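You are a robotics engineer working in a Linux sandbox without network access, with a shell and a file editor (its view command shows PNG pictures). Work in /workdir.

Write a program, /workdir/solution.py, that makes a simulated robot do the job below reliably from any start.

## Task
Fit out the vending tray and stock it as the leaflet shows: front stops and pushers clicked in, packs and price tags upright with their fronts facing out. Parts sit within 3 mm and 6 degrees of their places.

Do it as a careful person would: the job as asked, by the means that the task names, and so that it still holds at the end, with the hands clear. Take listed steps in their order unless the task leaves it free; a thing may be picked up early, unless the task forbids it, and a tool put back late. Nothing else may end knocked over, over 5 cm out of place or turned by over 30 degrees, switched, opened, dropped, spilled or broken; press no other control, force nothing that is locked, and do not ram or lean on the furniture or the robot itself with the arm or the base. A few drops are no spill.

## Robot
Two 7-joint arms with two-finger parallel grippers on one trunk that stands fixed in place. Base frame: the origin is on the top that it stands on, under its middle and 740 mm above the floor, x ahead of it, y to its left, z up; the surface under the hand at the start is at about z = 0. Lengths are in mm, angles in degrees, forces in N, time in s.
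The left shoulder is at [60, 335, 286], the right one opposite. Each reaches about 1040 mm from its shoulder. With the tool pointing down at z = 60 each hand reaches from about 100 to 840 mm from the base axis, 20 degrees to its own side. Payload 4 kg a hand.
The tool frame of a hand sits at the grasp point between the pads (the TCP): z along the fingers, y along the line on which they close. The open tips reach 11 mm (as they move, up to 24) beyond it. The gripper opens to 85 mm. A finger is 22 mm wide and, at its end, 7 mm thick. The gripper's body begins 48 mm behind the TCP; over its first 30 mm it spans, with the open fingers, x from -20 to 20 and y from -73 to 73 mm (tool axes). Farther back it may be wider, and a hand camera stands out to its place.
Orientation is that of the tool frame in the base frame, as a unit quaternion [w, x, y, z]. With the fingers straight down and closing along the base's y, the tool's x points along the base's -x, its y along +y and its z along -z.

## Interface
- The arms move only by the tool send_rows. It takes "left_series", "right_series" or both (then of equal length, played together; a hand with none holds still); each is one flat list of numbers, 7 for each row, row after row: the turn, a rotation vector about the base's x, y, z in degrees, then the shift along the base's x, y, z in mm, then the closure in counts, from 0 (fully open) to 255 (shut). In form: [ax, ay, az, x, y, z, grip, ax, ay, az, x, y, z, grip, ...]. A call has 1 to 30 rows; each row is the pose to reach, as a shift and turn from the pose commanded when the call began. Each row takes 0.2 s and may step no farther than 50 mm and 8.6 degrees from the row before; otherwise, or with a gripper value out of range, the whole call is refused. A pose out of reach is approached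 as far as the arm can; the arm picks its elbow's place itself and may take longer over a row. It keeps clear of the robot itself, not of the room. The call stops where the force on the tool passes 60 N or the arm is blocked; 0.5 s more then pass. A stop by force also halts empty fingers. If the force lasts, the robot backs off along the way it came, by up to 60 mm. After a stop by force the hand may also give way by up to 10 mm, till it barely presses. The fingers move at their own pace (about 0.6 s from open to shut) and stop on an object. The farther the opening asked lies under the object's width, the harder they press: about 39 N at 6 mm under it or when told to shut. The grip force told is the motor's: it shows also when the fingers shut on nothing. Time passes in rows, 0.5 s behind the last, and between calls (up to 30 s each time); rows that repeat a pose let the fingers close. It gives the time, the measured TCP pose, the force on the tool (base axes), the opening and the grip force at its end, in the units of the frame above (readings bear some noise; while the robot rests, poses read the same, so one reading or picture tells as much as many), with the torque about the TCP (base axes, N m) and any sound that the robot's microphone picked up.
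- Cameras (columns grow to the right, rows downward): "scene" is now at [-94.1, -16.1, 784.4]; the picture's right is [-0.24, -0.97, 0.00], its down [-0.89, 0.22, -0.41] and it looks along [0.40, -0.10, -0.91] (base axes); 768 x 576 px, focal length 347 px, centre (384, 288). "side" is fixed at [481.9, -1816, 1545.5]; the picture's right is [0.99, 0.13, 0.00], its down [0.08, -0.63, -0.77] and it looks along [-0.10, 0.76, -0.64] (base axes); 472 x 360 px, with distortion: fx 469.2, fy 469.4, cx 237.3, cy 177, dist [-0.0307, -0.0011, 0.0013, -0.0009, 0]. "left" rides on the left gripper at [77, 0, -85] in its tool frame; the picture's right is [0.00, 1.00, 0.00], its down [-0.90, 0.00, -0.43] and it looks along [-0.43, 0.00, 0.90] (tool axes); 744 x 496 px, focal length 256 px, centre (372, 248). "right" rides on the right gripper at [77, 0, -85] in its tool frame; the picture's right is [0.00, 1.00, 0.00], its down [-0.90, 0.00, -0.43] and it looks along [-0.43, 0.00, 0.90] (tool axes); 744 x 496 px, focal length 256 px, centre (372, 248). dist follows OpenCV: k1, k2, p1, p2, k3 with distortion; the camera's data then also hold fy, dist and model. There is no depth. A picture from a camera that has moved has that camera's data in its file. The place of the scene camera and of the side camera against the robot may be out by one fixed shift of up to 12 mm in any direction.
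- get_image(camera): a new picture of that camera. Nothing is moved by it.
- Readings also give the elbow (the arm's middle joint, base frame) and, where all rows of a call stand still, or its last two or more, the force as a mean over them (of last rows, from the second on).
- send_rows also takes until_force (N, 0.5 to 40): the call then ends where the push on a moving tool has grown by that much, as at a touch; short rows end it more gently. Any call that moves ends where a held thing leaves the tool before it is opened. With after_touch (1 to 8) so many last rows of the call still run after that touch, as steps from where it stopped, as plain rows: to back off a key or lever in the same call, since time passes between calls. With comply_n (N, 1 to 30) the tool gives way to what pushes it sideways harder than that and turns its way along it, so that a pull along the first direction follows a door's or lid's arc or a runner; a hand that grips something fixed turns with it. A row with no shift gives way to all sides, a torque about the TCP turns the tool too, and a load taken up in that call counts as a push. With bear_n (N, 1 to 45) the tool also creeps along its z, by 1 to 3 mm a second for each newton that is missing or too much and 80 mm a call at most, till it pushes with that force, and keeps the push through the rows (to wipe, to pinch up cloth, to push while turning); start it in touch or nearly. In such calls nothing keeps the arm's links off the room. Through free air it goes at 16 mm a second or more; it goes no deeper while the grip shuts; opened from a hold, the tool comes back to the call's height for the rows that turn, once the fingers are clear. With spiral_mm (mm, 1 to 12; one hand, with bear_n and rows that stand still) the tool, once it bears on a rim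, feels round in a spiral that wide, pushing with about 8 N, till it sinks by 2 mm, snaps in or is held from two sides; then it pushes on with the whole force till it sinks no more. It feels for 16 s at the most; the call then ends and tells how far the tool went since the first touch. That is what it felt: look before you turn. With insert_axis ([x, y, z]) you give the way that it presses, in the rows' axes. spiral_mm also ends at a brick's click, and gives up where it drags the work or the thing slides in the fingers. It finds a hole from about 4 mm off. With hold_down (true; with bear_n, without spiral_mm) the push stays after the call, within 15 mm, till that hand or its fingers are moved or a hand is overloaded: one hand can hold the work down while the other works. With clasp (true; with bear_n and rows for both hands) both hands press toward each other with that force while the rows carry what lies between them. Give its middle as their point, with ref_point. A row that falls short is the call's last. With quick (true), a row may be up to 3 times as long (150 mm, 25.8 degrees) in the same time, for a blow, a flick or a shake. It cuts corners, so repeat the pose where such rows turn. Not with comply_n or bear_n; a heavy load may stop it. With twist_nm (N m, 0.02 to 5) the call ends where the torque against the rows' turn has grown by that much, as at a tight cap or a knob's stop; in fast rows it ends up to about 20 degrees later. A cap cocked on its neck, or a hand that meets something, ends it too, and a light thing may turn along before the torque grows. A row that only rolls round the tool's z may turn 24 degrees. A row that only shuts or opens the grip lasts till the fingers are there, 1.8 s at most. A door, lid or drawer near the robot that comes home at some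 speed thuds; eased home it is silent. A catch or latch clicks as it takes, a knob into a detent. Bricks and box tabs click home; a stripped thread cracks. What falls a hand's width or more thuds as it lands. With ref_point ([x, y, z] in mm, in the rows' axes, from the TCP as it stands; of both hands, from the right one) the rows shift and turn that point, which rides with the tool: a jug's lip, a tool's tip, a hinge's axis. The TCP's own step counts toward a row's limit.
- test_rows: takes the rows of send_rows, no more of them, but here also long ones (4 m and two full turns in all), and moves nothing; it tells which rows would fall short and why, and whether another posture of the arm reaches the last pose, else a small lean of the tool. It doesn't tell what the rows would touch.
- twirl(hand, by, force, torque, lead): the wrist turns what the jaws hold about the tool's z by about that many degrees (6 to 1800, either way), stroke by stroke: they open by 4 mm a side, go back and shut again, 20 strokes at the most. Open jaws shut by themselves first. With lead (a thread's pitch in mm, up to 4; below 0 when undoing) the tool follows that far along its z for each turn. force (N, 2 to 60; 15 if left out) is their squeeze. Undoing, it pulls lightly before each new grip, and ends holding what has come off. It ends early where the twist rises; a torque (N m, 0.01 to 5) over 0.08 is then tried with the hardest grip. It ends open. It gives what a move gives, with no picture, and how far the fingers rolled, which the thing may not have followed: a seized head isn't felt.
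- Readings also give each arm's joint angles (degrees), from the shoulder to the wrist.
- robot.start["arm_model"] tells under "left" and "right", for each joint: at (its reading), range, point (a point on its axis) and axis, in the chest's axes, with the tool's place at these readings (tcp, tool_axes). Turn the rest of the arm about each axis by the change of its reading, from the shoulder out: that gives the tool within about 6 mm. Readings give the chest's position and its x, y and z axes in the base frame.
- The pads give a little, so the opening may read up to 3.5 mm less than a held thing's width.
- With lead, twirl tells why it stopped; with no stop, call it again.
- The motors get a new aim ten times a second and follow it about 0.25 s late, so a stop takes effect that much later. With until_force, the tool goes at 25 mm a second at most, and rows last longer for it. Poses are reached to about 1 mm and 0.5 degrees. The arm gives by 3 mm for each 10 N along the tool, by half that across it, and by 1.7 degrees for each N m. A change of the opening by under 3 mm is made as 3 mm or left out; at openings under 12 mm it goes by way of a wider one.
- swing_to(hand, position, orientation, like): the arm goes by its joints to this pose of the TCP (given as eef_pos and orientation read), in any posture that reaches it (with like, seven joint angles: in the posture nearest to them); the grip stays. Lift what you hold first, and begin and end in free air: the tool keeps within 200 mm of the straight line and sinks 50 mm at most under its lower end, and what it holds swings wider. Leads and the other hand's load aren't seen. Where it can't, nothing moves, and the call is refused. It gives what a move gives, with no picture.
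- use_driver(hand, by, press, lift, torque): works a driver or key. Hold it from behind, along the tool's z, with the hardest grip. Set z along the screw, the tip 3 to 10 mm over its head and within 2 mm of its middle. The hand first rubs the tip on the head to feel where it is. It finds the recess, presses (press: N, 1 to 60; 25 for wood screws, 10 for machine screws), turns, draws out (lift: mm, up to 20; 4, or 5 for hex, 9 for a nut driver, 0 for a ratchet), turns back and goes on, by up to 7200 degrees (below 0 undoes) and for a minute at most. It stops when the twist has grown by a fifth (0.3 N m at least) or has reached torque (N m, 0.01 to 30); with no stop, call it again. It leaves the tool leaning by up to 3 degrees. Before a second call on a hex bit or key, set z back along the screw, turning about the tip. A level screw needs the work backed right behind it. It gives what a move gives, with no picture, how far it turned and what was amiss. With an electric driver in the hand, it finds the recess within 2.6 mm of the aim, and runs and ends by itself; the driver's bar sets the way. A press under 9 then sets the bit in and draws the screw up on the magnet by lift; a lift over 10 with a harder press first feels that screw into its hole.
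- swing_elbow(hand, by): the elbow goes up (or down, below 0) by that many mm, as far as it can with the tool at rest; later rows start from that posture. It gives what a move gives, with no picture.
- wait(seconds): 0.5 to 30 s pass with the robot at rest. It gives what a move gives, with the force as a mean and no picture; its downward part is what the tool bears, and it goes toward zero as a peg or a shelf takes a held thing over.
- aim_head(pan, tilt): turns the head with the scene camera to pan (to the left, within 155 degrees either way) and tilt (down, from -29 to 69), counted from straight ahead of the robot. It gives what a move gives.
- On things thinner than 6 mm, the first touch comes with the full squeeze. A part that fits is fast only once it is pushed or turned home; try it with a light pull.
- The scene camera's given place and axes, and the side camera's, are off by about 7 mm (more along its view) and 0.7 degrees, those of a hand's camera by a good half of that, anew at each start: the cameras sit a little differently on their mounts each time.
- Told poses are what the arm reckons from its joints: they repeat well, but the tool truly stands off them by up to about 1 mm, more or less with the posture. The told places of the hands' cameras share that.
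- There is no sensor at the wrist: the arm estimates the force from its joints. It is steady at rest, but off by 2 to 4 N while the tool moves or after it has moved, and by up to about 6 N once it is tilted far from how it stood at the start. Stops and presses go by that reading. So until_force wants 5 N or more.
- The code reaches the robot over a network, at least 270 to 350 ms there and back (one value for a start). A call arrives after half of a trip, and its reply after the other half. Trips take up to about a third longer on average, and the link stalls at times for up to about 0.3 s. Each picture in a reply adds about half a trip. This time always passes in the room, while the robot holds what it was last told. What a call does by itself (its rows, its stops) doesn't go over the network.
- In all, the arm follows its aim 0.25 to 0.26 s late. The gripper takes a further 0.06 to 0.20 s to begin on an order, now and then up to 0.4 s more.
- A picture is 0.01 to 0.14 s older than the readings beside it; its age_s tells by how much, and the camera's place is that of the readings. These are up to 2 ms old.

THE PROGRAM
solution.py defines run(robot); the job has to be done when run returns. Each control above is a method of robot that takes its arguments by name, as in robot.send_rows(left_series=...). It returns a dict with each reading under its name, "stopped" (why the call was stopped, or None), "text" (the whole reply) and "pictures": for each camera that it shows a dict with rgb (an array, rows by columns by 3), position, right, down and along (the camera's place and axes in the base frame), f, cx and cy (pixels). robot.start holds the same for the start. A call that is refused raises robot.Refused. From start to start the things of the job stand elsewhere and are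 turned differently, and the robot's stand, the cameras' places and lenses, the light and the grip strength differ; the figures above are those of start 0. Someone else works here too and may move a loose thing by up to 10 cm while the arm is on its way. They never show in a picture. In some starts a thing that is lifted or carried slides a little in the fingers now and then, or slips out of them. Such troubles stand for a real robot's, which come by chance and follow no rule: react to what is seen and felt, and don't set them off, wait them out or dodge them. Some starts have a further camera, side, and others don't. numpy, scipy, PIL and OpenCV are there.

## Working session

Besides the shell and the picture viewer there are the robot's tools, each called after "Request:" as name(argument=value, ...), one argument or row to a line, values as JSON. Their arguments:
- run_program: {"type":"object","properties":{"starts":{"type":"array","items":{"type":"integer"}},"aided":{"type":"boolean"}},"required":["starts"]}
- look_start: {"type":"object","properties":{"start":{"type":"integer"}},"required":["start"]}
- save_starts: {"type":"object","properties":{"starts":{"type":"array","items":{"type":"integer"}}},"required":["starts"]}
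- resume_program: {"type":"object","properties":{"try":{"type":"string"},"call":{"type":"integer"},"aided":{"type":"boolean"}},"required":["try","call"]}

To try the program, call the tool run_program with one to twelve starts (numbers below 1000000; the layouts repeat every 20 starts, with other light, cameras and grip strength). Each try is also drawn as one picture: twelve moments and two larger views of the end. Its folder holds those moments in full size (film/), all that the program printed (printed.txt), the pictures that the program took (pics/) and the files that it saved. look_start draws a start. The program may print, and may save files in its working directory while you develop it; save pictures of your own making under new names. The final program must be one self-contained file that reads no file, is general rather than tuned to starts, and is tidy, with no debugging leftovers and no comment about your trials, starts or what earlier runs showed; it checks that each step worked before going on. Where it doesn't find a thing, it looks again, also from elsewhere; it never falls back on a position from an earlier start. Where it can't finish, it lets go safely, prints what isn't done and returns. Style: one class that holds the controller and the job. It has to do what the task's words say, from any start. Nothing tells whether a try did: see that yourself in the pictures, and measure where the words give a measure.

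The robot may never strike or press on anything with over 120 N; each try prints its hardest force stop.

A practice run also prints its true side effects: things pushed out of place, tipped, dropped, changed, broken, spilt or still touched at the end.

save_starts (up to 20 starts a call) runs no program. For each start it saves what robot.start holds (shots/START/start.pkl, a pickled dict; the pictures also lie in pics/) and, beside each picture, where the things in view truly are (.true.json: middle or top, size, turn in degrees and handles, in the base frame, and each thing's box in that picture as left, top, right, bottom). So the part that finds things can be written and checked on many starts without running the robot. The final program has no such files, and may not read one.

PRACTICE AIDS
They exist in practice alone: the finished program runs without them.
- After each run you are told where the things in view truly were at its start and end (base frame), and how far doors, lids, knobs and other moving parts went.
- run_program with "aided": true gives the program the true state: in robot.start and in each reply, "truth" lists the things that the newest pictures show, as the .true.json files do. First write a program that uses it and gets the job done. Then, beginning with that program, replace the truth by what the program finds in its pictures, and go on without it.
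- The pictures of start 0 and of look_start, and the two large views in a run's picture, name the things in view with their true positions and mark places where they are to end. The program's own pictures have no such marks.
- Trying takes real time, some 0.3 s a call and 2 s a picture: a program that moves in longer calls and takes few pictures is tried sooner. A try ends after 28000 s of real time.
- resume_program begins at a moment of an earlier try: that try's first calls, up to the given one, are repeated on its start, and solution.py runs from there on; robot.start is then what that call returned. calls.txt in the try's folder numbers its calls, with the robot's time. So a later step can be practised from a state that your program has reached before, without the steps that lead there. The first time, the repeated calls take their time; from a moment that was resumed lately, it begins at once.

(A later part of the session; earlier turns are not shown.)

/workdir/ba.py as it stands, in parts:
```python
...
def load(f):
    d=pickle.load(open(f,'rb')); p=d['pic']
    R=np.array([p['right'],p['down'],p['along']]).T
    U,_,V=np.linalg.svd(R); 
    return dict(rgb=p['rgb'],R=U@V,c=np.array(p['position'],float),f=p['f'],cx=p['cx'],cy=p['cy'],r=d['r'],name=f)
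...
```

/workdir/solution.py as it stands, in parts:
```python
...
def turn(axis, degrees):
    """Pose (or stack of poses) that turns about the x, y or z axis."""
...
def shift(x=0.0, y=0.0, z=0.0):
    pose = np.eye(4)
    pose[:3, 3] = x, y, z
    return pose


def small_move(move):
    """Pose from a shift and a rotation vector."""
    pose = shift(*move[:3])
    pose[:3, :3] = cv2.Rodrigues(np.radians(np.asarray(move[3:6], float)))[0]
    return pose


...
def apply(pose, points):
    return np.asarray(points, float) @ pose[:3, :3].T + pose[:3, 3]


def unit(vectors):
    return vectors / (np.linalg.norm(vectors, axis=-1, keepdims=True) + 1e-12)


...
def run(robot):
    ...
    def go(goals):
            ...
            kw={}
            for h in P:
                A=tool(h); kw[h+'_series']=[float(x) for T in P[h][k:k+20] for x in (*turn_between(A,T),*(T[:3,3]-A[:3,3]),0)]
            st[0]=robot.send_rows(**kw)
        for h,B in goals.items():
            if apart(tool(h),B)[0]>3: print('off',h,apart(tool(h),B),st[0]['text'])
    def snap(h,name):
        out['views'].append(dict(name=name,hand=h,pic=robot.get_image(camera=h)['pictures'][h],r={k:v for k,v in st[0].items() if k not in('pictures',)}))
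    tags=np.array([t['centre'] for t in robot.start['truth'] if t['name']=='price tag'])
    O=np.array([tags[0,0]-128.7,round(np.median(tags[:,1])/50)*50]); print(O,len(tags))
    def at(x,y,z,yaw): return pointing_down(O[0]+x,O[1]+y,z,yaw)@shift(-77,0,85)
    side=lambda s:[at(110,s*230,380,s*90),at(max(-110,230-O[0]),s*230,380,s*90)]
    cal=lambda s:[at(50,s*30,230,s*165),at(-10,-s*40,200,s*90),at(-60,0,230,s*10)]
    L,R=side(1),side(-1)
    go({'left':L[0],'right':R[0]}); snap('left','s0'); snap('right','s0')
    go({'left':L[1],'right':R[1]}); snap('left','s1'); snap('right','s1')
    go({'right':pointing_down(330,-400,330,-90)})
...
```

View /workdir/pics/a.png

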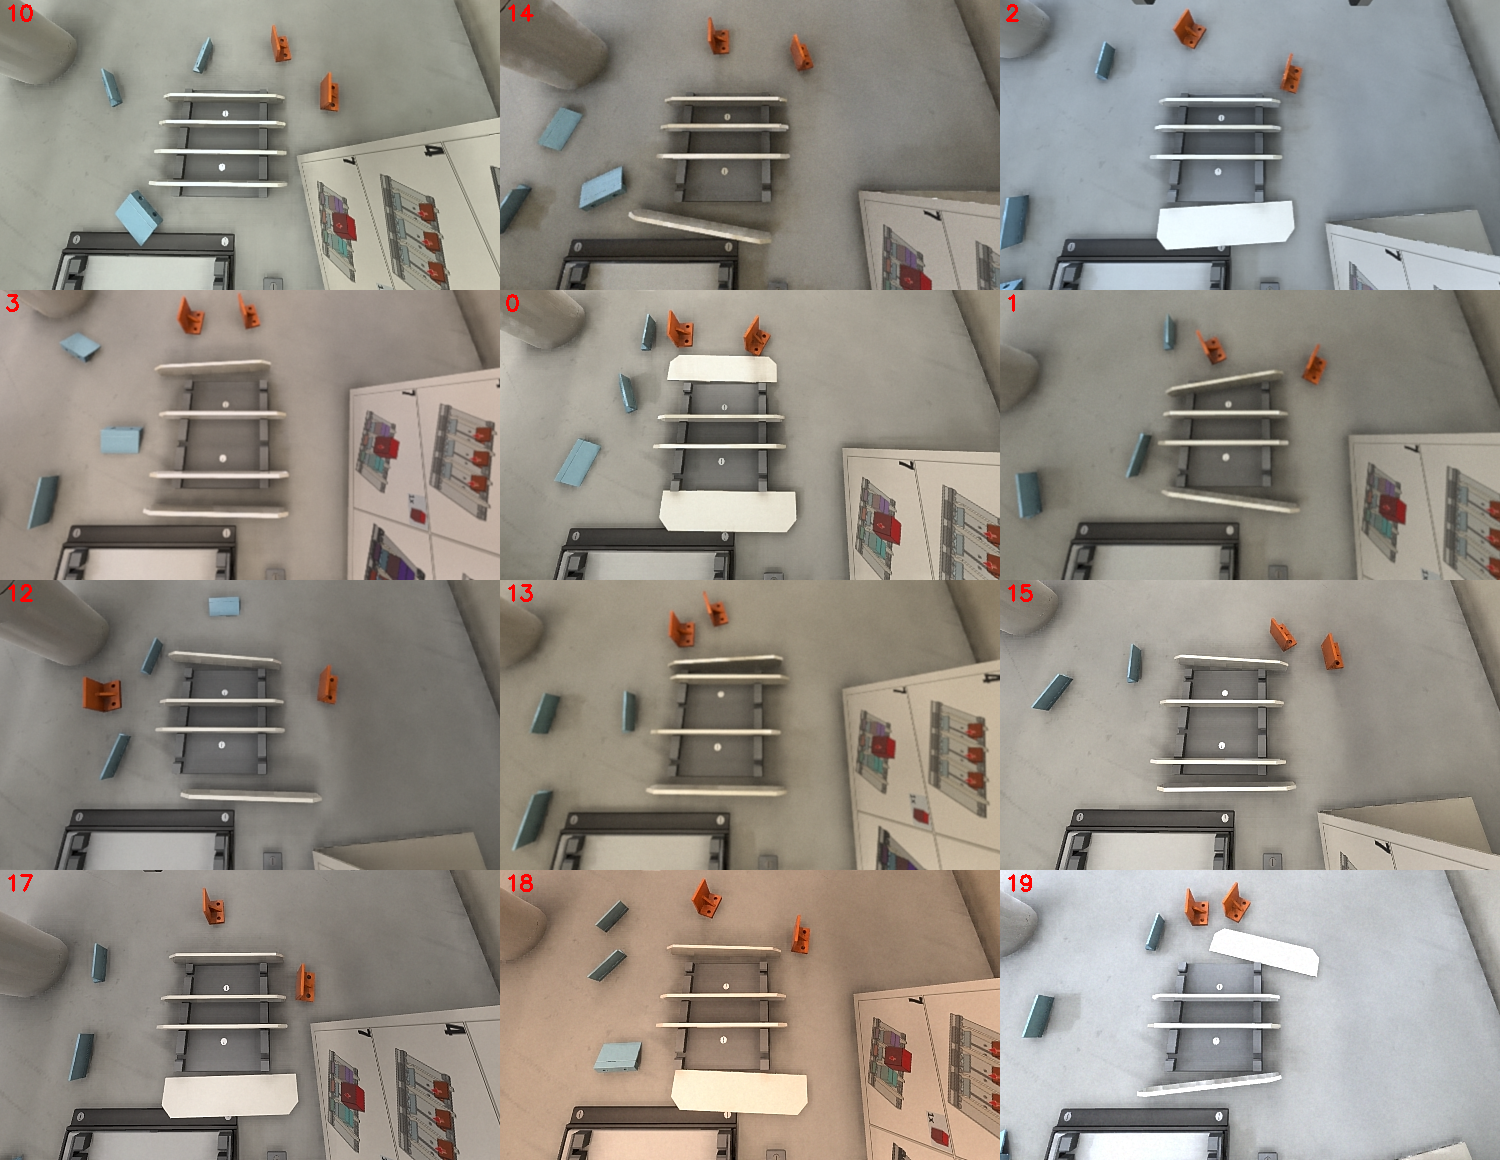

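```bash
cd /workdir
cat > src/b_shapes.py <<'E'


# ---------------------------------------------------------------- shapes

CORNERS = np.array(list(itertools.product((-1.0, 1.0), repeat=3)))


def block(x, y, z, pose=np.eye(4)):
    """A box from three (low, high) spans, as its middle pose with the half sizes in the last row."""
    spans = np.array([x, y, z], float)
    box = pose @ shift(*spans.mean(1))
    box[3, :3] = np.abs(spans[:, 1] - spans[:, 0]) / 2
    return box


def placed(pose, boxes):
    """Boxes moved by a pose; a stack of poses gives a stack of sets."""
    pose = np.asarray(pose)[..., None, :, :]
    moved = np.broadcast_to(boxes, np.broadcast_shapes(pose.shape, boxes.shape)).copy()
    moved[..., :3, :] = pose[..., :3, :3] @ boxes[..., :3, :]
    moved[..., :3, 3] += pose[..., :3, 3]
    return moved


def grown(boxes, margin):
    boxes = boxes.copy()
    boxes[..., 3, :3] += margin
    return boxes


def corners(boxes):
    local = CORNERS * boxes[..., None, 3, :3]
    return local @ np.swapaxes(boxes[..., :3, :3], -1, -2) + boxes[..., None, :3, 3]


def box_distance(points, boxes):
    """Distance of each point to each box; negative inside."""
    local = np.einsum("...mi,mij->...mj", points[..., None, :] - boxes[:, :3, 3], boxes[:, :3, :3])
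    out = np.abs(local) - boxes[:, 3, :3]
    return np.linalg.norm(np.maximum(out, 0), axis=-1) + np.minimum(out.max(-1), 0)


def clearance(moving, fixed, enough=30.0):
    """Least gap, by separating axes, from each of a stack of box sets to a fixed set of boxes."""
    sets = moving.reshape(-1, *moving.shape[-3:])
    gaps = np.full(len(sets), enough)
    rough = box_distance(sets[..., :3, 3], fixed) - np.linalg.norm(sets[..., 3, :3], axis=-1)[..., None]
    which, i, j = np.nonzero(rough < enough)
    if len(which):
        a, b = sets[which, i], fixed[j]
        axes_a, axes_b = np.swapaxes(a[:, :3, :3], 1, 2), np.swapaxes(b[:, :3, :3], 1, 2)
        across = np.cross(axes_a[:, :, None], axes_b[:, None]).reshape(-1, 9, 3)
        axes = np.concatenate([axes_a, axes_b, unit(across)], 1)
        gap = (np.abs(axes @ (a[:, :3, 3:] - b[:, :3, 3:]))
               - np.abs(axes @ a[:, :3, :3]) @ a[:, 3, :3, None]
               - np.abs(axes @ b[:, :3, :3]) @ b[:, 3, :3, None])[..., 0]
        gap[np.linalg.norm(axes, axis=-1) < 0.5] = -np.inf
        np.minimum.at(gaps, which, gap.max(1))
    return gaps.reshape(moving.shape[:-3])


def box_hits(origin, rays, boxes):
    """Distance along each ray to the first box that it meets."""
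    start = np.einsum("mi,mij->mj", origin - boxes[:, :3, 3], boxes[:, :3, :3])
    way = np.einsum("ni,mij->nmj", rays, boxes[:, :3, :3]) + 1e-12
    a, b = (-boxes[:, 3, :3] - start) / way, (boxes[:, 3, :3] - start) / way
    near, far = np.minimum(a, b).max(-1), np.maximum(a, b).min(-1)
    return np.where((near < far) & (near > 0), near, np.inf).min(1, initial=np.inf)


def solid(points):
    """Convex piece: its planes, and its faces as rings of corners."""
    points = np.asarray(points, float)
    planes = np.unique(ConvexHull(points).equations.round(6) + 0.0, axis=0)
    faces = []
    for plane in planes:
        face = points[np.abs(points @ plane[:3] + plane[3]) < 1e-3]
        spokes = face - face.mean(0)
        faces.append(face[np.argsort(np.arctan2(np.cross(spokes[0], spokes) @ plane[:3],
                                                spokes @ spokes[0]))])
    return Record(points=points, planes=planes, faces=faces)


def prism(outline, half_width):
    return solid([(x, y, z) for x, z in outline for y in (-half_width, half_width)])


def slab(x, half_width, z):
    return prism([(x[0], z[0]), (x[1], z[0]), (x[1], z[1]), (x[0], z[1])], half_width)


def inside(pieces, points):
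    return np.any([np.all(points @ p.planes[:, :3].T + p.planes[:, 3] < 0, -1) for p in pieces], 0)


def piece_hits(origin, rays, pieces):
    """Distance along each ray to the first piece that it meets, and the normal of the face met."""
    depth, normal = np.full(len(rays), np.inf), np.zeros((len(rays), 3))
    for piece in pieces:
        slope = rays @ piece.planes[:, :3].T + 1e-12
        reach = -(piece.planes[:, :3] @ origin + piece.planes[:, 3]) / slope
        entries = np.where(slope < 0, reach, -np.inf)
        near = entries.max(1)
        first = (near < np.where(slope > 0, reach, np.inf).min(1)) & (near < depth)
        depth[first], normal[first] = near[first], piece.planes[entries.argmax(1)[first], :3]
    return depth, normal


def edge_samples(pieces, spacing):
    """Points along the real edges of a union of convex pieces, with their directions."""
    found = {}
    ring = np.radians(np.arange(11.0, 360.0, 22.5))[:, None]
    for face in (face for piece in pieces for face in piece.faces):
        for a, b in zip(face, np.roll(face, 1, 0)):
            count = max(2, int(np.linalg.norm(b - a) / spacing))
            along = unit(b - a)
            u = unit(np.cross(along, Z if abs(along[2]) < 0.9 else X))
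            around = 0.2 * (np.cos(ring) * u + np.sin(ring) * np.cross(along, u))
            for point in a + (b - a) * ((np.arange(count) + 1.0) / (count + 1))[:, None]:
                if inside(pieces, point + around).sum() not in (8, 16):
                    found[tuple(point.round(1))] = np.r_[point, along]
    return np.array(list(found.values()))


def resting_poses(pieces):
    """The poses in which a shape rests on a level top, upright first."""
    points = np.vstack([piece.points for piece in pieces])
    centre = np.average([piece.points.mean(0) for piece in pieces], 0,
                        [ConvexHull(piece.points).volume for piece in pieces])
    hull, poses = solid(points[ConvexHull(points).vertices]), []
    for plane in sorted(hull.planes, key=lambda plane: plane[2]):
        height = -(centre @ plane[:3] + plane[3])
        if np.all(hull.planes[:, :3] @ (centre + height * plane[:3]) + hull.planes[:, 3] < 1e-3):
            pose = np.eye(4)
            pose[:3, :3] = Rotation.align_vectors([-Z], [plane[:3]])[0].as_matrix()
            spread = apply(pose, points)
            low, high = spread.min(0), spread.max(0)
            poses.append(shift(*-(low + high)[:2] / 2, -low[2]) @ pose)
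    return poses


def shape(name, pieces, holes=(), spacing=3.0, plate=False):
    """A kind of part. `alike` are the poses that leave its form unchanged."""
    points = np.vstack([piece.points for piece in pieces])
    low, high = points.min(0), points.max(0)
    middle = (low + high) / 2
    edges = [edge_samples(pieces, spacing)]
    for x, y, z in holes:
        ring = np.radians(np.arange(0.0, 360.0, 36.0))
        c, s = np.cos(ring), np.sin(ring)
        edges.append(np.c_[x + 3 * c, y + 3 * s, z + 0 * c, -s, c, 0 * c])
    flips = [shift(*middle) @ flip @ shift(*-middle)
             for flip in (np.eye(4), turn("z", 180), turn("x", 180), turn("y", 180))]
    alike = [flip for flip in flips if np.linalg.norm(
        apply(flip, points)[:, None] - points, axis=-1).min(1).max() < 1e-3]
    rests = []
    for pose in resting_poses(pieces):
        tall = apply(pose, points)[:, 2].max()
        known = any(np.allclose((pose @ flip)[2, :3], rest[2, :3], atol=1e-3)
                    for flip in alike for rest in rests)
        if not known and not (plate and rests and tall > 10):
            rests.append(pose)
    boxes = np.array([block(*np.c_[p.points.min(0), p.points.max(0)]) for p in pieces])
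    return Record(name=name, pieces=pieces, points=points, size=high - low, middle=middle,
                  edges=np.vstack(edges), alike=alike, rests=rests, boxes=boxes)


DIVIDER = shape("divider", [prism([(-81.5, 0), (81.5, 0), (81.5, 28), (69.5, 40), (-69.5, 40),
                                   (-81.5, 28)], 2)], spacing=4.0, plate=True)
STOP = shape("front stop", [slab((-7, 7), 25, (0, 6)), slab((4, 7), 25, (6, 30))],
             [(-1.5, y, z) for y in (-13, 13) for z in (0, 6)])
PUSHER = shape("pusher", [slab((-12.5, 12.5), 20, (0, 6)), slab((-12.5, -8.5), 20, (6, 50)),
                          prism([(-8.5, 6), (10.5, 6), (-8.5, 30)], 2)],
               [(4.5, y, z) for y in (-13, 13) for z in (0, 6)])
TAG = shape("price tag", [slab((-2, 2), 21, (0, 32))], plate=True)
SMALL_PACK = shape("small pack", [slab((-12.5, 12.5), 25, (0, 74))], spacing=4.0)
LARGE_PACK = shape("large pack", [slab((-25, 25), 34, (0, 105))], spacing=5.0)


def tip_reach(gap):
    """How far the finger tips reach beyond the TCP at this opening."""
    return np.interp(gap, (12, 25, 40, 50, 60, 70, 85), (24.1, 23.7, 22.6, 21.1, 19.1, 16.4, 11.0))


def link(a, b, half_x, half_thick):
    """Box between two (y, z) points of the tool frame."""
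    along = np.subtract(b, a)
    pose = shift(0, *a) @ turn("x", np.degrees(np.arctan2(along[1], along[0])))
    return block((-half_x, half_x), (-4, np.hypot(*along) + 4), (-half_thick, half_thick), pose)


def gripper_boxes(gap):
    """The hand in the tool frame: the two pads first, the camera and the wrist last."""
    y, z = gap / 2, tip_reach(gap)
    knuckle = np.interp(gap, (0, 50, 85), (56, 61, 62)), np.interp(gap, (0, 50, 85), (-64, -75, -87))
    finger = np.array([block((-11, 11), (y, y + 7), (z - 38, z)),
                       block((-8, 8), (y + 7, y + 11), (z - 38, z - 6)),
                       block((-14, 14), (y + 1, y + 17), (z - 50, z - 30)),
                       block((-14, 14), (y + 10, y + 31), (z - 57, z - 42)),
                       link((y + 8, z - 45), (13, -77), 20, 6),
                       link((y + 26, z - 51), knuckle, 14, 6)])
    fingers = np.stack([finger, placed(turn("z", 180), finger)], 1).reshape(-1, 4, 4)
    return np.concatenate([fingers, [
        block((-20, 20), (-25, 25), (-80, -62)), block((-20, 20), (-66, 66), (-95, -72)),
        block((-38, 38), (-40, 40), (-145, -80)), block((38, 100), (-22, 22), (-125, -80)),
        block((-46, 85), (-47, 47), (-200, -142))]])


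# ---------------------------------------------------------------- the tray and what is fixed round it

PLATE = 12.0
LANES = {"purple": 70.0, "red": 0.0, "teal": -70.0}
TRAY_BOXES = np.array([
    block((-113, 84), (-154, 154), (0, 4)), block((-107, 79), (-138, 138), (0, PLATE)),
    block((-94, -80), (-138, 138), (0, 26)), block((64, 78), (-138, 138), (0, 26))]
    + [block((-104, -94), (y - 24, y + 24), (0, 25)) for y in LANES.values()]
    + [block((x - 2.5, x + 2.5), (y + side - 2.5, y + side + 2.5), (0, 20))
       for x in (-73.2, 10.2) for y in LANES.values() for side in (-13, 13)])
E
cat > src/c_vision.py <<'E'


# ---------------------------------------------------------------- pictures

HUES = {"orange": (20, 9, 0.45), "red": (357, 11, 0.40), "purple": (268, 22, 0.30),
        "teal": (184, 14, 0.50), "blue": (198, 22, 0.12)}


def ramp(value, low, high):
    return np.clip((value - low) / (high - low), 0, 1)


def camera_pose(picture):
    pose = shift(*picture["position"])
    axes = np.array([picture["right"], picture["down"], picture["along"]], float).T
    pose[:3, :3] = Rotation.from_matrix(axes).as_matrix()
    return pose


def make_view(picture):
    """A picture with its colour cast taken out, and its camera."""
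    rgb = cv2.GaussianBlur(np.asarray(picture["rgb"], np.float32), (0, 0), 0.7) + 2
    light = rgb.mean(2)
    usable = (light > 0.6 * np.percentile(light, 70)) & (rgb.max(2) < 252)
    tints = (rgb / light[..., None])[usable][::7]
    cast = np.median(tints, 0)
    cast = np.median(tints[np.abs(tints - cast).max(1) < 0.06], 0)
    rgb = (rgb / cast / np.median(light[usable])).astype(np.float32)
    told = camera_pose(picture)
    return Record(rgb=rgb, light=rgb.mean(2), told=told, camera=told, focal=float(picture["f"]),
                  centre=np.array([picture["cx"], picture["cy"]]) - 0.5, maps={},
                  blind=np.zeros(light.shape, bool), screens=np.zeros((0, 4, 4)))


def project(view, points):
    local = (np.asarray(points, float) - view.camera[:3, 3]) @ view.camera[:3, :3]
    return local[..., :2] / np.maximum(local[..., 2:], 1.0) * view.focal + view.centre


def back_project(view, pixels, height):
    """Where the rays of these pixels meet the level plane at this height."""
    pixels = np.asarray(pixels, float)
    rays = np.concatenate([(pixels - view.centre) / view.focal, np.ones(pixels.shape[:-1] + (1,))], -1)
    rays = rays @ view.camera[:3, :3].T
    return view.camera[:3, 3] + rays * (height - view.camera[2, 3]) / np.minimum(rays[..., 2:], -1e-3)


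def in_frame(view, pixels, margin=4):
    return np.all((pixels > margin) & (pixels < np.array(view.light.shape[::-1]) - 1 - margin), -1)


def read(image, pixels):
    """Values of an image at these (column, row) places."""
    if image.ndim == 3:
        return np.stack([read(image[..., k], pixels) for k in range(image.shape[2])], -1)
    return map_coordinates(image, [pixels[..., 1], pixels[..., 0]], order=1, mode="nearest")


def fill(image, outline, value=1):
    points = np.round(np.clip(outline, -2e4, 2e4) * 8).astype(np.int32)
    cv2.fillConvexPoly(image, cv2.convexHull(points), value, shift=3)


def box_mask(view, boxes):
    """The pixels that these boxes cover."""
    mask = np.zeros(view.light.shape, np.uint8)
    for points in corners(boxes):
        depth = (points - view.camera[:3, 3]) @ view.camera[:3, 2] - 15
        front, behind = depth > 0, depth <= 0
        if front.any():
            share = (depth[front, None] / (depth[front, None] - depth[behind]))[..., None]
            cuts = points[front, None] + share * (points[behind] - points[front, None])
            fill(mask, project(view, np.vstack([points[front], cuts.reshape(-1, 3)])))
    return mask > 0


def level_grid(centre, half, step, height):
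    """Points of a level square; rows run along x and columns along y."""
    line = np.arange(-int(half / step), int(half / step) + 1) * step
    x, y = np.meshgrid(centre[0] + line, centre[1] + line, indexing="ij")
    return np.stack([x, y, np.full_like(x, height)], -1)


def rectify(view, image, grid):
    pixels = project(view, grid).astype(np.float32)
    return cv2.remap(image, pixels[..., 0], pixels[..., 1], cv2.INTER_LINEAR)


def strongest_edge(strength, offsets, width):
    """Place and strength of the best edge in each profile, the near ones preferred."""
    peak = np.zeros_like(strength, bool)
    peak[:, 1:-1] = (strength[:, 1:-1] >= strength[:, :-2]) & (strength[:, 1:-1] > strength[:, 2:])
    worth = np.sqrt(np.maximum(strength, 0)) * peak * np.exp(-0.5 * (offsets / width) ** 2)
    k = np.clip(worth.argmax(1), 1, len(offsets) - 2)
    rows = np.arange(len(k))
    a, b, c = strength[rows, k - 1], strength[rows, k], strength[rows, k + 1]
    fine = np.clip(0.5 * (a - c) / np.minimum(a - 2 * b + c, -1e-9), -0.5, 0.5)
    return offsets[k] + fine * (offsets[1] - offsets[0]), b * peak[rows, k]


def image_normals(view, points, tangents):
    pixels = project(view, points)
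    along = unit(project(view, points + 0.5 * tangents) - pixels)
    return pixels, np.stack([-along[:, 1], along[:, 0]], -1), along


def profiles(image, pixels, normals, along, reach):
    """Image values across each edge point, smoothed along the edge."""
    offsets = np.arange(-reach - 1.0, reach + 1.01, 0.5)
    places = pixels[:, None] + offsets[:, None] * normals[:, None]
    return offsets, sum(read(image, places + k * along[:, None]) for k in (-1.2, 0, 1.2)) / 3


def unseen(view, points, pixels, normals, boxes, margin=2.0):
    """Which edge points lie out of the picture, or behind or just beside one of the boxes."""
    origin = view.camera[:3, 3]
    depth = np.linalg.norm(points - origin, axis=1)
    beside = normals @ view.camera[:3, :2].T * (margin * depth / view.focal)[:, None]
    hidden = ~in_frame(view, pixels)
    for side in (-1, 1):
        hidden |= box_hits(origin, unit(points + side * beside - origin), boxes) < depth - 2.5
    return hidden


# ---------------------------------------------------------------- finding the tray

def tray_lines():
    """Points on the stripes' and the plate's edges, each with the direction from dark to bright."""
    rows = []
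    for y, side in itertools.product(LANES.values(), (-1, 1)):
        rows += [(x, y + 3 * side, PLATE, 0, side, 0) for x in np.linspace(-55, 55, 20)]
        rows += [(58 * side, y + k, PLATE, side, 0, 0) for k in (-1.2, -0.4, 0.4, 1.2)]
    return np.array(rows)


TRAY_LINES = tray_lines()


def match_tray(view, centre, reach, yaws, step):
    """Best match of the tray's pattern of dark and bright round a place: (score, pose)."""
    grid = level_grid(centre, reach + 190, step, PLATE)
    light = rectify(view, np.minimum(view.light, 1.3) * ~view.blind, grid)
    seen = rectify(view, (~view.blind).astype(np.float32), grid)
    light += (1 - seen) * 0.8
    cells, best = level_grid((0, 0), 190, step, 0), (-1.0, None)
    for yaw in yaws:
        x, y = np.moveaxis(apply(turn("z", -yaw), cells), -1, 0)[:2]
        frame = (np.abs(x + 14) < 98) & (np.abs(y) < 154)
        plate = (np.abs(x + 8) < 72) & (np.abs(y) < 138)
        stripes = (np.abs(x) < 58) & (np.abs(np.abs(np.abs(y) - 35) - 35) < 3)
        pattern = (1.0 - (frame & ~plate) - 2.0 * stripes).astype(np.float32)
        score = cv2.matchTemplate(light, pattern, cv2.TM_CCOEFF_NORMED)
        _, top, _, (column, row) = cv2.minMaxLoc(score)
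        if top > best[0]:
            place = grid[row + len(cells) // 2, column + len(cells) // 2]
            best = top, shift(*place[:2]) @ turn("z", yaw)
    return best


def stripe_edges(view, tray, reach, boxes):
    """The stripes' edges as this view shows them: their tray points, pixels and image normals."""
    points, outward = apply(tray, TRAY_LINES[:, :3]), TRAY_LINES[:, 3:] @ tray[:3, :3].T
    pixels, normals, along = image_normals(view, points, np.cross(outward, Z))
    normals *= np.sign(np.sum((project(view, points + outward) - pixels) * normals, 1))[:, None]
    offsets, values = profiles(view.light, pixels, normals, along, reach)
    offset, strength = strongest_edge(np.gradient(values, axis=1), offsets, reach)
    good = (strength > 0.035) & ~unseen(view, points, pixels, normals,
                                        np.concatenate([view.screens, boxes]), 4.0)
    return TRAY_LINES[good, :3], (pixels + offset[:, None] * normals)[good], normals[good]


def misfit(view, pose, edges):
    points, pixels, normals = edges[:3]
    return np.sum((project(view, apply(pose, points)) - pixels) * normals, 1)


def fit_tray(view, tray, spread, boxes=np.zeros((0, 4, 4)), reaches=(4, 2)):
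    """The tray's pose by its stripes in one view; spread says how far each of six moves may go."""
    move, edges = np.zeros(6), None
    for reach in reaches:
        edges = stripe_edges(view, tray @ small_move(move), reach, boxes)
        move = least_squares(
            lambda m: np.r_[misfit(view, tray @ small_move(m), edges), m / spread], move,
            loss="soft_l1", f_scale=0.5).x
    pose = tray @ small_move(move)
    return pose, edges, int(np.sum(np.abs(misfit(view, pose, edges)) < 0.7))


def calibrate(sightings, tray):
    """Solves for the tray's place and each hand camera's true place on its mount."""
    hands = sorted({view.hand for view, _ in sightings})

    def unpack(x):
        mounts = {hand: small_move(x[3 + 6 * k:9 + 6 * k]) for k, hand in enumerate(hands)}
        return tray @ shift(x[0], x[1]) @ turn("z", x[2]), mounts, x[3 + 6 * len(hands):].reshape(-1, 6)

    def errors(x):
        pose, mounts, slack = unpack(x)
        parts = [(slack / [0.4, 0.4, 0.4, 0.05, 0.05, 0.08]).ravel(),
                 x[3:3 + 6 * len(hands)] / np.tile([8, 8, 8, 1, 1, 1], len(hands))]
        for (view, edges), own in zip(sightings, slack):
            camera = view.told @ mounts[view.hand] @ small_move(own)
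            parts.append(misfit(Record(camera=camera, focal=view.focal, centre=view.centre), pose, edges))
        return np.concatenate(parts)

    x = least_squares(errors, np.zeros(3 + 6 * (len(hands) + len(sightings)))).x
    return unpack(least_squares(errors, x, loss="soft_l1").x)[:2]
E
cat > dev.py <<'E'
import pickle,glob,json,time,sys
for f in sorted(glob.glob('/workdir/src/[a-e]_*.py')): exec(compile(open(f).read(),f,'exec'))
np.set_printoptions(precision=2,suppress=True,linewidth=170)
def tool_of(r,h):
    T=shift(*r[h+'_eef_pos']); T[:3,:3]=Rotation.from_quat(r[h+'_orientation'],scalar_first=True).as_matrix(); return T
def hand_view(pic,r,h,name=''):
    v=make_view(pic); v.hand=h; v.name=name; v.tool=tool_of(r,h); v.raw=pic['rgb']; v.gap=r[h+'_finger_gap']
    v.screens=placed(v.tool,gripper_boxes(v.gap)[:-2]); v.blind=box_mask(v,grown(v.screens,4)); return v
def snapview(f,h):
    d=pickle.load(open(f,'rb')); return hand_view(d['pic'],d['r'],h,f.split('snap_')[1][:-4])
def calib(views,tray):
    S=[]
    for v in views:
        sc,p=match_tray(v,tray[:2,3],30,[np.degrees(np.arctan2(tray[1,0],tray[0,0]))],1.5)
        p,e,n=fit_tray(v,p,np.array([5,5,8,1,1,2.]),reaches=(7,4,2)); S.append((v,e)); v.q=(round(sc,2),n)
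    return calibrate(S,tray)
def setcam(v,mounts):
    v.camera=v.told@mounts[v.hand]; v.blind=box_mask(v,grown(v.screens,1.5))
def draw_boxes(im,v,B,s=1,col=(0,255,0)):
    for c in corners(B):
        if ((c-v.camera[:3,3])@v.camera[:3,2]).min()<5: continue
        p=(project(v,c)+.5)*s-.5
        for i in range(8):
            for b in(1,2,4):
                if not i&b: cv2.line(im,tuple(np.int32(p[i]*8).tolist()),tuple(np.int32(p[i|b]*8).tolist()),col,1,cv2.LINE_AA,3)
def big(v,s): return cv2.resize(np.ascontiguousarray(v.raw[:,:,::-1]),None,fx=s,fy=s,interpolation=cv2.INTER_CUBIC)
def sheet(ims,cols,name='a'):
    h=max(i.shape[0] for i in ims); w=max(i.shape[1] for i in ims); W=np.zeros((h*((len(ims)+cols-1)//cols),w*cols,3),np.uint8)
    for k,i in enumerate(ims): W[(k//cols)*h:(k//cols)*h+i.shape[0],(k%cols)*w:(k%cols)*w+i.shape[1]]=i
    cv2.imwrite(f'/workdir/pics/{name}.png',W)
def pyaw(T): return np.degrees(np.arctan2(T[1,0],T[0,0]))
E
cat > t1.py <<'E'
from dev import *
for s in (DIVIDER,STOP,PUSHER,TAG,SMALL_PACK): print(s.name,len(s.edges),len(s.alike),[np.round(np.degrees(np.arccos(r[2,2]))) for r in s.rests])
out={}
for f in sorted(glob.glob('runs/00[67]*/survey.pkl')):
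    d=pickle.load(open(f,'rb')); t=time.time()
    sv=make_view(d['start']['pictures']['scene']); sc,T=match_tray(sv,(350,0),300,range(-30,31,3),3); t1=time.time()-t
    V=[hand_view(v['pic'],v['r'],v['hand'],v['name']) for v in d['views']]
    C=[v for v in V if v.name[0]=='c']
    tray,m=calib(C,T)
    print(f[5:-11],round(sc,2),T[:2,3]-d['O'],round(pyaw(T)),tray[:2,3]-d['O'],round(pyaw(tray),2),m['left'][:3,3],m['right'][:3,3],[v.q for v in C],round(t1,1),round(time.time()-t,1))
    out[int(f.split('start')[1][:-11])]=(f,tray,m)
pickle.dump(out,open('cal.pkl','wb'))
E
python3 t1.py
```

```text
divider 204 2 [np.float64(0.0), np.float64(90.0)]
front stop 194 1 [np.float64(0.0), np.float64(90.0), np.float64(90.0), np.float64(90.0), np.float64(115.0)]
pusher 267 1 [np.float64(0.0), np.float64(90.0), np.float64(90.0), np.float64(90.0), np.float64(116.0)]
price tag 104 4 [np.float64(0.0), np.float64(90.0)]
small pack 144 4 [np.float64(0.0), np.float64(90.0), np.float64(90.0)]
006_start10 0.57 [ 5.7 -1. ] 0 [ 0.69 -0.1 ] -0.07 [-1.31 -3.13  4.4 ] [1.75 0.53 0.82] [(0.4, 144), (0.34, 144), (0.55, 144), (0.48, 144), (0.38, 144), (0.49, 144)] 0.1 1.0
006_start14 0.55 [-1.3  8. ] 0 [ 0.63 -0.22] -0.46 [4.82 1.13 5.91] [-4.55 -4.18 -4.49] [(0.49, 144), (0.38, 144), (0.48, 144), (0.48, 144), (0.41, 144), (0.49, 144)] 0.1 1.0
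006_start2 0.59 [ 0.7 -2. ] 0 [0.59 0.2 ] -0.04 [-1.94  3.63  3.44] [-5.32  3.27 -1.99] [(0.46, 144), (0.43, 144), (0.53, 144), (0.43, 144), (0.39, 144), (0.47, 144)] 0.1 0.8
006_start3 0.61 [ 2.7 -3. ] 0 [ 0.41 -0.23] -0.17 [ 1.42 -1.76  4.38] [-2.72 -0.63 -5.51] [(0.43, 143), (0.37, 144), (0.51, 144), (0.42, 144), (0.37, 144), (0.47, 144)] 0.1 0.9
007_start0 0.57 [-3.3 -2. ] 0 [-0.03  0.61] 0.84 [-3.45  1.39  3.63] [-0.05  3.85  1.67] [(0.49, 144), (0.41, 144), (0.56, 144), (0.47, 144), (0.43, 144), (0.54, 144)] 0.1 0.9
007_start1 0.55 [  3.7 -12. ] 0 [ 0.15 -0.25] -0.38 [ 1.86  0.15 -1.95] [ 0.88  2.41 -0.92] [(0.41, 141), (0.42, 139), (0.54, 144), (0.48, 144), (0.43, 144), (0.51, 144)] 0.1 0.8
007_start12 0.56 [10.7 -1. ] 0 [ 0.57 -0.22] 0.29 [-1.38 -4.47 -5.16] [ 4.35 -1.17 -2.3 ] [(0.46, 144), (0.32, 144), (0.42, 144), (0.47, 144), (0.39, 144), (0.52, 144)] 0.1 0.8
007_start13 0.58 [15.7  2. ] 0 [1.21 0.18] 0.14 [-7.1  -1.55 -3.53] [-3.11  1.84 -4.03] [(0.42, 142), (0.43, 138), (0.53, 144), (0.45, 144), (0.41, 144), (0.49, 144)] 0.1 0.9
007_start15 0.56 [ 0.7 16. ] 0 [ 1.22 -0.26] -0.75 [-2.83 -0.42 -2.46] [0.89 1.48 6.5 ] [(0.42, 144), (0.38, 144), (0.52, 144), (0.44, 144), (0.37, 144), (0.49, 144)] 0.1 0.9
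007_start17 0.61 [-6.3 -3. ] 0 [0.46 0.14] 0.08 [-1.27 -0.13 -1.08] [-2.42  8.05  5.29] [(0.42, 144), (0.34, 144), (0.5, 144), (0.43, 131), (0.42, 139), (0.51, 144)] 0.1 0.9
007_start18 0.61 [ -2.3 -16. ] 0 [ 1.07 -0.57] -0.02 [-1.76  0.16  0.26] [-0.78  2.06  1.12] [(0.43, 144), (0.38, 144), (0.56, 144), (0.47, 144), (0.45, 144), (0.53, 144)] 0.1 0.9
007_start19 0.57 [3.7 5. ] 0 [0.52 0.25] 0.34 [-3.63  0.    3.41] [ -4.89  -1.24 -11.17] [(0.45, 144), (0.39, 144), (0.55, 144), (0.32, 144), (0.31, 81), (0.38, 144)] 0.1 1.0
007_start7 0.62 [ 0.7 -2. ] 0 [ 1.12 -0.04] -0.38 [ 2.5  -4.19  2.45] [ 2.07 -2.52  2.15] [(0.43, 144), (0.4, 144), (0.57, 144), (0.49, 144), (0.42, 144), (0.55, 144)] 0.1 0.8
007_start8 0.54 [-14.3  -2. ] 0 [0.45 0.04] -0.1 [-0.27 -0.64  2.84] [-5.7   0.81 -6.57] [(0.47, 144), (0.42, 144), (0.6, 144), (0.39, 140), (0.36, 141), (0.43, 144)] 0.1 0.9
```

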